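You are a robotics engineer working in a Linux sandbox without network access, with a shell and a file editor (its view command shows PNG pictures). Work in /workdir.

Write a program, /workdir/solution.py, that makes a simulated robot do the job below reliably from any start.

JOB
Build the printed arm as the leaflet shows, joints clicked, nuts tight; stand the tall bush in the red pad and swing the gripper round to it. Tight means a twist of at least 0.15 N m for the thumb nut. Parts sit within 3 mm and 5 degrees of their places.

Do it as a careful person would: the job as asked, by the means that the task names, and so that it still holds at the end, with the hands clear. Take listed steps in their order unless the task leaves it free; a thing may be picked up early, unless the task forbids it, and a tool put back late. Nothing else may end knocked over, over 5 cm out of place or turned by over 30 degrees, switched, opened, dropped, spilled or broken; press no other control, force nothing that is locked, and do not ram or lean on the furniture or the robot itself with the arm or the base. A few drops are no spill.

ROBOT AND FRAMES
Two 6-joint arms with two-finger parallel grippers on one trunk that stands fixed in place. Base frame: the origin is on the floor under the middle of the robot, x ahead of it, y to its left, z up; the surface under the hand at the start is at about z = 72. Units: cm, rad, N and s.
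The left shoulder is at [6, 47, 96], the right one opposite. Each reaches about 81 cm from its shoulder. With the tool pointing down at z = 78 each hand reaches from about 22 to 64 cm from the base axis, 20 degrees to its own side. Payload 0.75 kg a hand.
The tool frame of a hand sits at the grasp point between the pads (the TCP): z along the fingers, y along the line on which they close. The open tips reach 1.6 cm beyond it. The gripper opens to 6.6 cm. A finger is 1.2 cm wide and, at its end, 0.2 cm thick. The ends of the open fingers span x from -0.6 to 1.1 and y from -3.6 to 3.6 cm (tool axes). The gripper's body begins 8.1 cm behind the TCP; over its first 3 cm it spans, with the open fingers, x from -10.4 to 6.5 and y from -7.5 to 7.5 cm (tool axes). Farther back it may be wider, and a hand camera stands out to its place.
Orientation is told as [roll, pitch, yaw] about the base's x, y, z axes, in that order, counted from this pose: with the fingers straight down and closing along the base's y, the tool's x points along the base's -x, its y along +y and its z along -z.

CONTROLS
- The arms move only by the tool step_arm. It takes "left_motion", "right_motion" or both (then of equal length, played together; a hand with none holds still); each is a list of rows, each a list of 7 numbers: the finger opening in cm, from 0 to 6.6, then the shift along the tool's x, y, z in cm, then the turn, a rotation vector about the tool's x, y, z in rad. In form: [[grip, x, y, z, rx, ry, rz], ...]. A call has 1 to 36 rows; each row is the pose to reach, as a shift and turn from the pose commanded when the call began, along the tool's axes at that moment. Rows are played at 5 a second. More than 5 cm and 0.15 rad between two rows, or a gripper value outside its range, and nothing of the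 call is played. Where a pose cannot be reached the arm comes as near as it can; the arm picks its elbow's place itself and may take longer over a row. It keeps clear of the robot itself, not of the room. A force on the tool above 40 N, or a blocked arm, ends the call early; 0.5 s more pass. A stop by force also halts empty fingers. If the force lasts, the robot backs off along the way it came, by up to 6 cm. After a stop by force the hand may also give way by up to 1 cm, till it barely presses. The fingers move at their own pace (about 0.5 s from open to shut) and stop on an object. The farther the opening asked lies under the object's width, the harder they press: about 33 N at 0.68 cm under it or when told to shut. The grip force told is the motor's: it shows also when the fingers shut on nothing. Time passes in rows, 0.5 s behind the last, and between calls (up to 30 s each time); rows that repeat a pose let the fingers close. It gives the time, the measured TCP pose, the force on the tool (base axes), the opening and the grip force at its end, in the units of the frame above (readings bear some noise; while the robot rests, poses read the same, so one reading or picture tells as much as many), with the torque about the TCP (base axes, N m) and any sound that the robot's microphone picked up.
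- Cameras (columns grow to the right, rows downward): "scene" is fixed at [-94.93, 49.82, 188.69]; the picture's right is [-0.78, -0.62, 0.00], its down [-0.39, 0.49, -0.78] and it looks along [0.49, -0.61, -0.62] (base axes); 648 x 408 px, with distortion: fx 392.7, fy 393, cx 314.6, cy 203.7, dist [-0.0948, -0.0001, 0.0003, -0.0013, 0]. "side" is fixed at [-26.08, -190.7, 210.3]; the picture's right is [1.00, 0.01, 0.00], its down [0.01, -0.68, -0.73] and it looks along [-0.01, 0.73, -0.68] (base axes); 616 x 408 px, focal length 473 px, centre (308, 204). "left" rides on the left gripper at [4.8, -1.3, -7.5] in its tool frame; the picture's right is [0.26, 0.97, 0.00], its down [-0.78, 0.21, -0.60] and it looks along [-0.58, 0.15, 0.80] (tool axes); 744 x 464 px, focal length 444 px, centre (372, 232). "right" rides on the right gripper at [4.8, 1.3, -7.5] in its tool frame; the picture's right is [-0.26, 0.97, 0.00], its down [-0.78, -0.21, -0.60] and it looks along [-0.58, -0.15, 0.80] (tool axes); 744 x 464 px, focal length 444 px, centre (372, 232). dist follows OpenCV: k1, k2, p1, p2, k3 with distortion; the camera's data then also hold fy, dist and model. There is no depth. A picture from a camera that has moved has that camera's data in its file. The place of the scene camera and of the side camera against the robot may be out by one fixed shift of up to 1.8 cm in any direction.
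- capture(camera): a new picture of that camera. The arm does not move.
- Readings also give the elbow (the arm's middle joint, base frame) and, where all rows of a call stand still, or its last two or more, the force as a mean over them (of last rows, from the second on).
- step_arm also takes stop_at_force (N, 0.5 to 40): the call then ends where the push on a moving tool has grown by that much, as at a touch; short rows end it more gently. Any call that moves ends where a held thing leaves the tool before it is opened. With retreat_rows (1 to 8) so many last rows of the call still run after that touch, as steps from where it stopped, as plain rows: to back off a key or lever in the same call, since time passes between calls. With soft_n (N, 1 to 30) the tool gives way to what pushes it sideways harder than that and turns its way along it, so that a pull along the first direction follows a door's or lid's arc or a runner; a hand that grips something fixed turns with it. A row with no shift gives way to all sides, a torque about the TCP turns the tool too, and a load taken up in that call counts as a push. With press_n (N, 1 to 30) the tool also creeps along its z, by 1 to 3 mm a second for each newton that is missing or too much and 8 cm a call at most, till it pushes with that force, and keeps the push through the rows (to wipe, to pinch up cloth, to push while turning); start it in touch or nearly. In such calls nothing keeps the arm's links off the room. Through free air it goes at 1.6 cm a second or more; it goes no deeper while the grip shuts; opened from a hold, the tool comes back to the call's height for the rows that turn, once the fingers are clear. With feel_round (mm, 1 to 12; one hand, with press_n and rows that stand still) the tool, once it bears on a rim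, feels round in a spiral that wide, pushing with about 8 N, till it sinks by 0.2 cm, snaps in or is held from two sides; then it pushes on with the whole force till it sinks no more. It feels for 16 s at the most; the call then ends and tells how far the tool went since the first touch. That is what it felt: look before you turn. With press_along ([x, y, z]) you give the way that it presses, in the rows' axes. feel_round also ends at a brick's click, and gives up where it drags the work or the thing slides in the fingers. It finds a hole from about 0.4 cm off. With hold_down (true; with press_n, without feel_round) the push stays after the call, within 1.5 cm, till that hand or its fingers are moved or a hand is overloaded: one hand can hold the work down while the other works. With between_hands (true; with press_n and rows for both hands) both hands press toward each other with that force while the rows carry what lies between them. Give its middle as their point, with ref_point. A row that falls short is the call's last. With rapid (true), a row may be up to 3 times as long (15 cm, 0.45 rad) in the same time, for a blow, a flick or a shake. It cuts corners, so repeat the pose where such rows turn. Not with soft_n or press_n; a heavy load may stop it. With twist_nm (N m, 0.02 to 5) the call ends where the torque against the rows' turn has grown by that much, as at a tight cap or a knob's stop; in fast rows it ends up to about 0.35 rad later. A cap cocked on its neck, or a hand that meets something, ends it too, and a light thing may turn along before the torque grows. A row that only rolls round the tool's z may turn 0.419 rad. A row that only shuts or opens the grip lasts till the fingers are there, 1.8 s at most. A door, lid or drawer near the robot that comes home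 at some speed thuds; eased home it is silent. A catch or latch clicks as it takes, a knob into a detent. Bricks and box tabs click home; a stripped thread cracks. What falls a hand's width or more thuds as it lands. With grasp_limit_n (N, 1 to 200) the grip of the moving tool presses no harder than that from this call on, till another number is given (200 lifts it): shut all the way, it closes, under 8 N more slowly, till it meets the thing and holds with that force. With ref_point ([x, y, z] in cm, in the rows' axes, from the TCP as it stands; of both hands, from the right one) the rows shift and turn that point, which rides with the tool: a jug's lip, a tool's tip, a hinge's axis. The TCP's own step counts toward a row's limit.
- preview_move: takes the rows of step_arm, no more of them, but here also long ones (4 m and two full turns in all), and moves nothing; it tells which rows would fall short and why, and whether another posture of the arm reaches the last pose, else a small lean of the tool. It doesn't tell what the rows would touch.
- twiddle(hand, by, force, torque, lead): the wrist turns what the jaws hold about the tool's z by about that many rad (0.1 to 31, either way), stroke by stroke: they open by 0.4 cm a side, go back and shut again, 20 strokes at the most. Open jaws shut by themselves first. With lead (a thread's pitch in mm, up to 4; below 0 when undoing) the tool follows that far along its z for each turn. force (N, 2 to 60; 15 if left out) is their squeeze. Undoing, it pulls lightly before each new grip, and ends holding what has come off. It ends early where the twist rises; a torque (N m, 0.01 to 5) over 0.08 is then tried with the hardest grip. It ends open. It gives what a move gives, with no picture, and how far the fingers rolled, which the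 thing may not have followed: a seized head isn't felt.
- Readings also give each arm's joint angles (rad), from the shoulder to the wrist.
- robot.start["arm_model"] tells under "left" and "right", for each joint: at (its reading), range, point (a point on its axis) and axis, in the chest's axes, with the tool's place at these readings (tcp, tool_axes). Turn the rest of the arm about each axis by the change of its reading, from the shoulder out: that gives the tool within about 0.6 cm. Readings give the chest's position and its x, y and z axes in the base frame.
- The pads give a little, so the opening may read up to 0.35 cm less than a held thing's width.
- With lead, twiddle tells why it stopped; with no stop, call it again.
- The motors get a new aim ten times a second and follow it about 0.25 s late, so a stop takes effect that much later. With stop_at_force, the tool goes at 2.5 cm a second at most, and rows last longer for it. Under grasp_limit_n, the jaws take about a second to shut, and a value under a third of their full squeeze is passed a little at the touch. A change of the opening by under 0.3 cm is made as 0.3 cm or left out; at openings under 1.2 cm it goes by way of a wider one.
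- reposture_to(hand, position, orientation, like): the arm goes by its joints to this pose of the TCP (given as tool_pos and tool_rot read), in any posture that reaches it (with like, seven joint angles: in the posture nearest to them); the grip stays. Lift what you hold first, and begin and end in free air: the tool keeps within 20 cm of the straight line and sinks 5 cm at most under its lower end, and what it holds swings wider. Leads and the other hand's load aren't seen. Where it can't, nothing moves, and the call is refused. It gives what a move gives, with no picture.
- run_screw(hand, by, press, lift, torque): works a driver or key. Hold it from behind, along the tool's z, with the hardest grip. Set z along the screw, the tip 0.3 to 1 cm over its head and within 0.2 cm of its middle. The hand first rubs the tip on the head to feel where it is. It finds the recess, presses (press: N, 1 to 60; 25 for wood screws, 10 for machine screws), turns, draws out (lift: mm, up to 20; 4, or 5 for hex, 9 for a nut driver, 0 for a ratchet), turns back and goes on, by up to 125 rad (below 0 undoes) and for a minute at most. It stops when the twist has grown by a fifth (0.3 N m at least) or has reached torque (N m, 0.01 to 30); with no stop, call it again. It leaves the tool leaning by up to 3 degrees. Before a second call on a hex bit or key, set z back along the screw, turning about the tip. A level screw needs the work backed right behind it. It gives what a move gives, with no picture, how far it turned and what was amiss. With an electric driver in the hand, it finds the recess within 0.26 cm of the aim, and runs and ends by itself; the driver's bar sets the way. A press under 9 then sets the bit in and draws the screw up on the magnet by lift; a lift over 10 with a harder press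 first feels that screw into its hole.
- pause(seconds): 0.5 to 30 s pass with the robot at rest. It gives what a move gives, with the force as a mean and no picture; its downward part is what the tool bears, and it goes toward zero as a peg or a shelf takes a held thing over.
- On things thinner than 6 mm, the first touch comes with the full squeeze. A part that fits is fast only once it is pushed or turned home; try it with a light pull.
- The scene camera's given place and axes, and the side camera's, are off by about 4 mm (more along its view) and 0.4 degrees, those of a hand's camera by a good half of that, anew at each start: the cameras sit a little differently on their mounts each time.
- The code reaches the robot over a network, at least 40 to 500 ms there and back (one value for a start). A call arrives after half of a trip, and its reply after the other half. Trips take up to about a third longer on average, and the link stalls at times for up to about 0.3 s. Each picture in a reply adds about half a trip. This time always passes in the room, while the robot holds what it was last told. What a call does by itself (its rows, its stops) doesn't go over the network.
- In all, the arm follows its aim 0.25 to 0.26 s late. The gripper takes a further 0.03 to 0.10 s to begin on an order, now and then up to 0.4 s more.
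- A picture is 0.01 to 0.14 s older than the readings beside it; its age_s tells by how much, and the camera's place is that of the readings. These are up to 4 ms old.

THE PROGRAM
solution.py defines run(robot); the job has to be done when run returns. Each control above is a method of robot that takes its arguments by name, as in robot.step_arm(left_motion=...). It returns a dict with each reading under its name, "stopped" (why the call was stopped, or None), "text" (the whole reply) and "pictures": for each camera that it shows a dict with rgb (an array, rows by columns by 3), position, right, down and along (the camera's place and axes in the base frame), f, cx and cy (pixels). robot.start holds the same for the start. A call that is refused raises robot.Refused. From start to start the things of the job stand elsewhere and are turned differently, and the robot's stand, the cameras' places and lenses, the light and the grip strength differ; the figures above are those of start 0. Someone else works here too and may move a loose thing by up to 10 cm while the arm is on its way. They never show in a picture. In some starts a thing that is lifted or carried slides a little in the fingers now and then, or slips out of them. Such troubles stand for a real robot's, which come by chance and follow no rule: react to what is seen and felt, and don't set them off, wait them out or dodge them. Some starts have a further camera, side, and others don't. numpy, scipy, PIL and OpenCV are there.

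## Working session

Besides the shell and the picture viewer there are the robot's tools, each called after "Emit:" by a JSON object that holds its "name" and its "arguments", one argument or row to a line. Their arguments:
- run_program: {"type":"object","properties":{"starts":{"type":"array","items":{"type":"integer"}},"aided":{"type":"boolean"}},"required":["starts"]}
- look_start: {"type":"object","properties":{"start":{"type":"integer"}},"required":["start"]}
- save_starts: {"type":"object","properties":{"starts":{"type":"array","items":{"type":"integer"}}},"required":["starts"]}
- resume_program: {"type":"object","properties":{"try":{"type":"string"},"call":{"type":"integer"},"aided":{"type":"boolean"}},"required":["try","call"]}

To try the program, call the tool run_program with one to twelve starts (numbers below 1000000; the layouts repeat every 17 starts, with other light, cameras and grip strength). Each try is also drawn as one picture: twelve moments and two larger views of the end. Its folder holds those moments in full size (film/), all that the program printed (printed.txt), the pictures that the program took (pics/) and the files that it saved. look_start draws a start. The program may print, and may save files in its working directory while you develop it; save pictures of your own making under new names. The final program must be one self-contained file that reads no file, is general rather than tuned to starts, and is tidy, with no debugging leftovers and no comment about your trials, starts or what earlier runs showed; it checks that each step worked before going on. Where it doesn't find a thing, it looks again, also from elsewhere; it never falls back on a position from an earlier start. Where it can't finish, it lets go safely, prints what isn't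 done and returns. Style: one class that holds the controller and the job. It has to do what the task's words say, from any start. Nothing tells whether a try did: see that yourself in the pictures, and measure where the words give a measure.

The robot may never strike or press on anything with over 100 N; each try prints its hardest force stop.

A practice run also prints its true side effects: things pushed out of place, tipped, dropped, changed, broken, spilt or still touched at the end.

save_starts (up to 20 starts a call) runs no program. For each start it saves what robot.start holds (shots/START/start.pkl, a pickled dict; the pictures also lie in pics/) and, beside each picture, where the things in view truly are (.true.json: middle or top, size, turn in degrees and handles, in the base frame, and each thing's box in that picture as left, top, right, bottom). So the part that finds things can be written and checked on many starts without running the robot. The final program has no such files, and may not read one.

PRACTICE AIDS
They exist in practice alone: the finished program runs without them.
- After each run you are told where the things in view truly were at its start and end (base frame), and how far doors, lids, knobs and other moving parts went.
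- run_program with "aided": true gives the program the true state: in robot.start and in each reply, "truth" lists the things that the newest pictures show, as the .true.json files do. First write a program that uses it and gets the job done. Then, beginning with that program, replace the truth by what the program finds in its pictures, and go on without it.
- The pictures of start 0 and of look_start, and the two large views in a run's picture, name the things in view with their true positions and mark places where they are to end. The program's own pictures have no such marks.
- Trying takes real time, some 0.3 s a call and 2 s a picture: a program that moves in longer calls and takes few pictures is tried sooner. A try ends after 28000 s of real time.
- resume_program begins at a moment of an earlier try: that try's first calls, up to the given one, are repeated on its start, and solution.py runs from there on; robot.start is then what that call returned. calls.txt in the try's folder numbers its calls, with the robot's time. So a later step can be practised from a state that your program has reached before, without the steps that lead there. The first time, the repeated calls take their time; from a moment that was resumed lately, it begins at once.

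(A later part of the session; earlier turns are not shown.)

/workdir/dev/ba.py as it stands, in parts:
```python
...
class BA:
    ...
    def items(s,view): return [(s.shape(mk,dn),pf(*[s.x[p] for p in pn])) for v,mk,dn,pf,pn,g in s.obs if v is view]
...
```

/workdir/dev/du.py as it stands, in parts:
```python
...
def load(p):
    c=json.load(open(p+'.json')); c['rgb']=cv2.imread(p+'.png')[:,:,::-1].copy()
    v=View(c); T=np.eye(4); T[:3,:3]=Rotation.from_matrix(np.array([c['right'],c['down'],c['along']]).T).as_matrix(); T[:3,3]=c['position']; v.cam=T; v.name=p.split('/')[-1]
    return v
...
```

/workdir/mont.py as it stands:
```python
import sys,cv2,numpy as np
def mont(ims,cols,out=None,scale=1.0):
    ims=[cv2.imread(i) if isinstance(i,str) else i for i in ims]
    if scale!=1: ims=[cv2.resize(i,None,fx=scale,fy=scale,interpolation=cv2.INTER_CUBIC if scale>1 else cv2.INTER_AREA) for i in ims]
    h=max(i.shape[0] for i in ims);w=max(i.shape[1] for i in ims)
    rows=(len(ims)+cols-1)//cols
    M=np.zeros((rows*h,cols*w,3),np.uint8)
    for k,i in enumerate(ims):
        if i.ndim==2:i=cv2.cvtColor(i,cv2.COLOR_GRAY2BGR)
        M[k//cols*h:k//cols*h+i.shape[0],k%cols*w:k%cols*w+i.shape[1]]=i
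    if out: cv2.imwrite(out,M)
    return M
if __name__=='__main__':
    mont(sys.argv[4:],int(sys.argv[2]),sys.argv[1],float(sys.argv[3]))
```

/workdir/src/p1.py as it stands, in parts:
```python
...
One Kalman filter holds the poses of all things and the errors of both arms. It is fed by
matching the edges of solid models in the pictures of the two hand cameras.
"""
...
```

View /workdir/v/a.png

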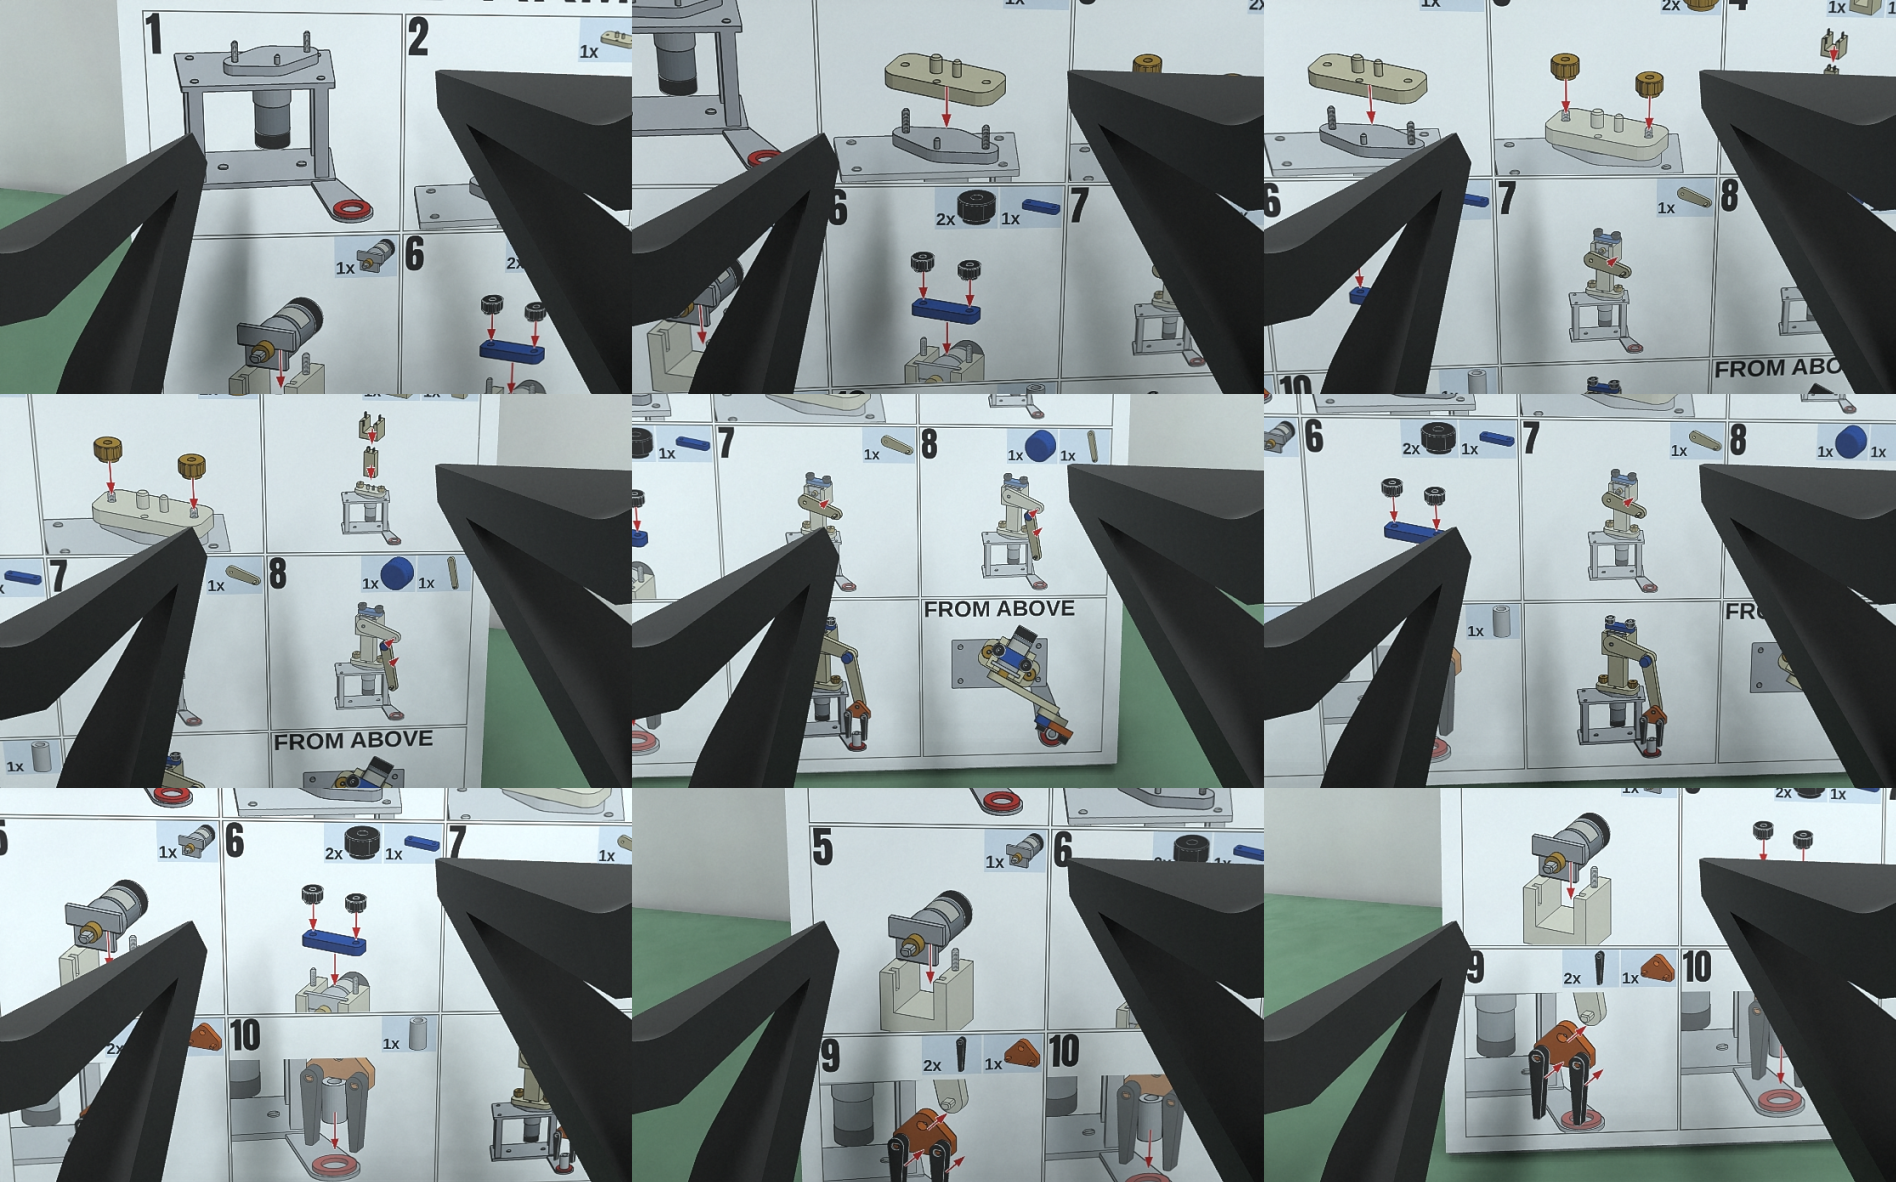

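View /workdir/v/b.png

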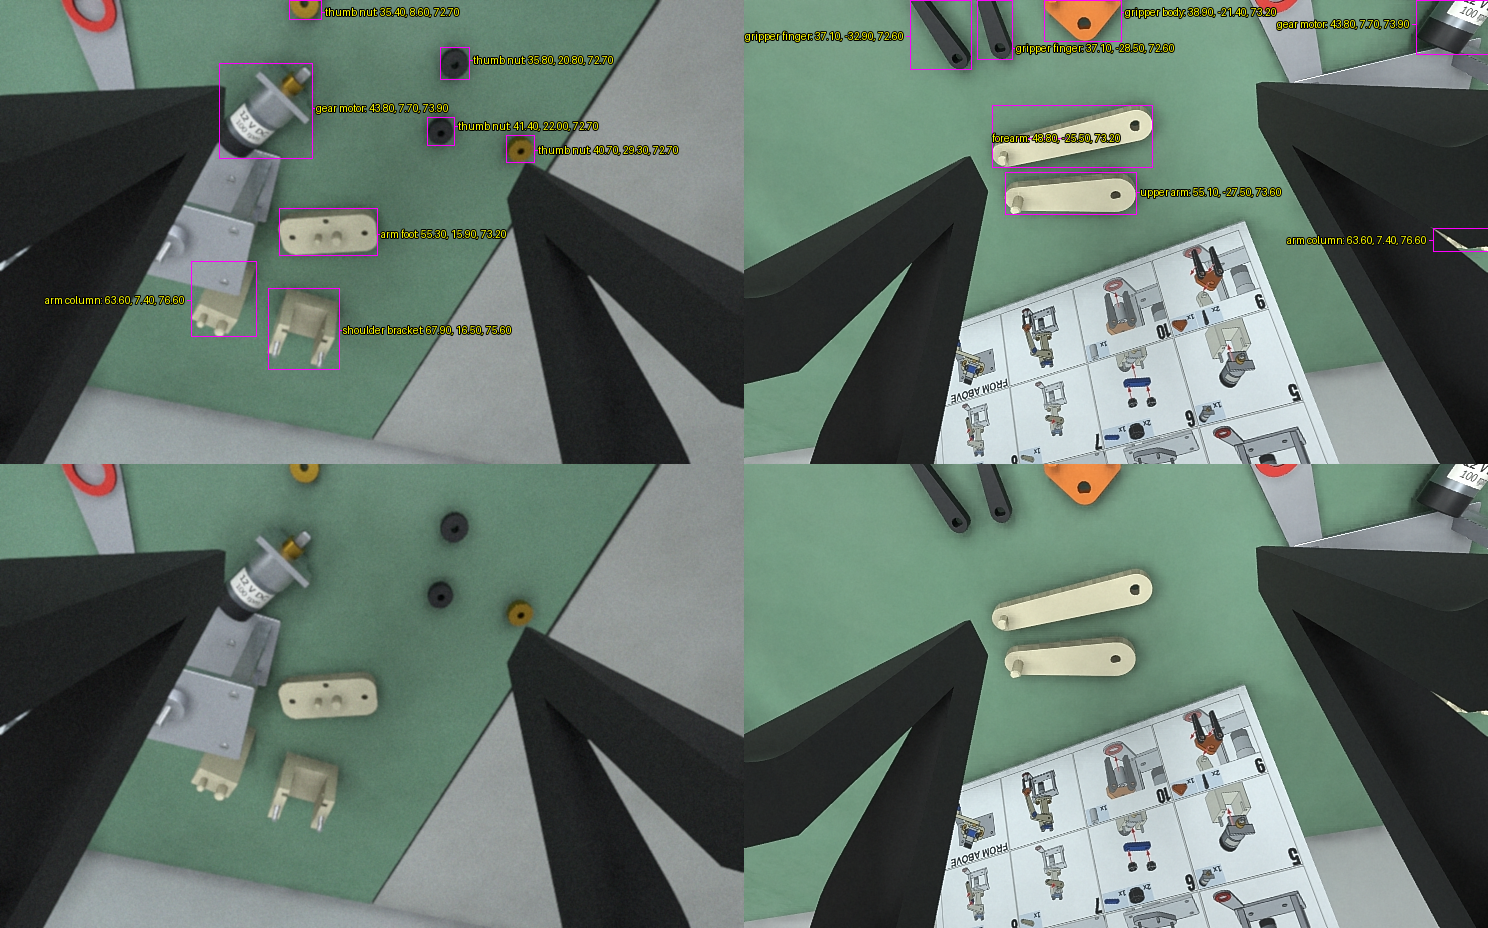

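```bash
cd /workdir; cat runs/005_start0/pics/005_right.json; echo; head -c 1500 runs/005_start0/calls.txt; echo; python - <<'E'
import pickle
s=pickle.load(open('shots/0/start.pkl','rb'))
for k,v in s.items():
    if k=='pictures':
        for c,p in v.items(): print(c,{a:(b if a!='rgb' else b.shape) for a,b in p.items()})
    elif k!='arm_model': print(k,repr(v)[:1500])
E
python mont.py v/a.png 6 0.42 runs/005_start0/pics/0[0-9][0-9]_{right,left}.png runs/005_start0/pics/1*_left.png
```

```text
{"position": [41.1, -8.07, 93.51], "right": [-0.5369, 0.8346, 0.1231], "down": [0.4209, 0.1385, 0.8965], "along": [0.7312, 0.5331, -0.4257], "f": 444.2, "cx": 372.0, "cy": 232.0, "age_s": 0.048}
1 0.9 s step_arm
2 3.5 s step_arm
3 5.7 s step_arm
4 6.1 s capture
5 8.6 s step_arm
6 9.1 s capture
7 12.7 s step_arm
8 13.1 s capture
9 15.3 s step_arm
10 15.8 s capture
11 18.1 s step_arm
12 18.6 s capture
13 19.9 s step_arm
14 22.3 s step_arm
15 24.7 s step_arm
16 25.1 s capture
17 28.3 s step_arm
18 28.8 s capture
19 32.6 s step_arm
20 33.1 s capture
21 36.6 s step_arm
22 37.0 s capture
23 41.5 s step_arm
24 41.9 s capture
25 45.6 s step_arm
26 46.1 s capture
27 49.7 s step_arm
28 50.1 s capture
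29 54.4 s step_arm
30 54.9 s capture
31 58.7 s step_arm
32 59.1 s capture
33 62.7 s step_arm
34 63.2 s capture
35 67.7 s step_arm
36 68.2 s capture
37 71.9 s step_arm
38 72.3 s capture
39 75.9 s step_arm
40 76.3 s capture
41 81.0 s step_arm
42 81.5 s capture
43 85.4 s step_arm
44 85.8 s capture
45 88.5 s step_arm
46 88.9 s capture
47 91.1 s step_arm
48 91.5 s capture
49 93.7 s step_arm
50 94.2 s capture
51 96.5 s step_arm
52 96.9 s capture
53 100.1 s step_arm
54 101.3 s step_arm
55 103.9 s step_arm
56 106.1 s step_arm
57 106.5 s capture
58 109.3 s step_arm
59 109.8 s capture
60 113.3 s step_arm
61 113.8 s capture
62 115.6 s step_arm
63 118.0 s step_arm
64 120.3 s step_arm
65 120.8 s capture
66 123.7 s step_arm
67 124.2 s capture
68 127.7 s step_arm
69 128.1 s capture
70 131.5 s step_arm
71 132.0 s capture
72 135.3 s step_arm
73 135.8 s capture
74 138.8 s step_arm
75 139.2 s capture
76 142.2 s step_arm
77 142.6 s capture
78 145.7 s step_arm
79 146.2 s capture
80 150.1 s step_arm
81
stopped None
text 't: 0.0\nleft_tool_pos: [32.55, 13.76, 101.4]\nleft_tool_rot: [0.014, 0.009, -0.002]\nleft_force: [-0.7, -0.1, -0.3]\nleft_moment: [-0.01, 0.06, 0.0]\nleft_grip_width: 6.59\nleft_grasp_force: 0.1\nleft_joint angles: [0.897, 0.243, 0.0, 1.407, -0.002, 1.51, 0.894]\nleft_elbow: [14.1, 36.92, 123.7]\nright_tool_pos: [36.87, -19.5, 102.65]\nright_tool_rot: [-0.011, 0.012, 0.003]\nright_force: [-0.3, -0.7, 0.3]\nright_moment: [0.04, 0.0, 0.01]\nright_grip_width: 6.59\nright_grasp_force: 0.0\nright_joint angles: [0.728, 0.197, 0.0, 1.429, 0.002, 1.532, 0.724]\nright_elbow: [14.72, -39.2, 124.3]\nchest position: [0.0, -0.0, 96.01]\nchest axes: [[1.0, 0.0, 0.0], [0.0, 1.0, 0.0], [0.0, 0.0, 1.0]]'
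t 0.0
left_tool_pos [32.55, 13.76, 101.4]
left_tool_rot [0.014, 0.009, -0.002]
left_force [-0.7, -0.1, -0.3]
left_moment [-0.01, 0.06, 0.0]
left_grip_width 6.59
left_grasp_force 0.1
left_joint angles [0.897, 0.243, 0.0, 1.407, -0.002, 1.51, 0.894]
left_elbow [14.1, 36.92, 123.7]
right_tool_pos [36.87, -19.5, 102.65]
right_tool_rot [-0.011, 0.012, 0.003]
right_force [-0.3, -0.7, 0.3]
right_moment [0.04, 0.0, 0.01]
right_grip_width 6.59
right_grasp_force 0.0
right_joint angles [0.728, 0.197, 0.0, 1.429, 0.002, 1.532, 0.724]
right_elbow [14.72, -39.2, 124.3]
chest position [0.0, -0.0, 96.01]
chest axes [[1.0, 0.0, 0.0], [0.0, 1.0, 0.0], [0.0, 0.0, 1.0]]
scene {'position': array([-94.93,  49.82, 188.69]), 'right': array([-0.7842, -0.6206,  0.    ]), 'down': array([-0.3866,  0.4885, -0.7822]), 'along': array([ 0.4854, -0.6134, -0.623 ]), 'f': 392.7, 'cx': 314.6, 'cy': 203.7, 'fy': 393.0, 'dist': array([-0.0948, -0.0001,  0.0003, -0.0013,  0.    ]), 'model': 'radial', 'age_s': 0.027, 'rgb': (408, 648, 3)}
right {'position': array([ 32.18, -18.16, 110.19]), 'right': array([ 0.2519,  0.9676, -0.0134]), 'down': array([ 0.7843, -0.1961,  0.5886]), 'along': array([ 0.5669, -0.1587, -0.8083]), 'f': 444.2, 'cx': 372.0, 'cy': 232.0, 'age_s': 0.02, 'rgb': (464, 744, 3)}
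left {'position': array([ 27.86,  12.42, 108.79]), 'right': array([-0.2547,  0.9668,  0.0154]), 'down': array([0.7817, 0.1965, 0.5918]), 'along': array([ 0.5692,  0.1628, -0.8059]), 'f': 444.2, 'cx': 372.0, 'cy': 232.0, 'age_s': 0.034, 'rgb': (464, 744, 3)}
side {'position': array([ -26.08, -190.7 ,  210.3 ]), 'right': array([0.9999, 0.0109, 0.    ]), 'down': array([ 0.0074, -0.6817, -0.7316]), 'along': array([-0.008 ,  0.7316, -0.6817]), 'f': 472.8, 'cx': 308.0, 'cy': 204.0, 'age_s': 0.051, 'rgb': (408, 616, 3)}
```

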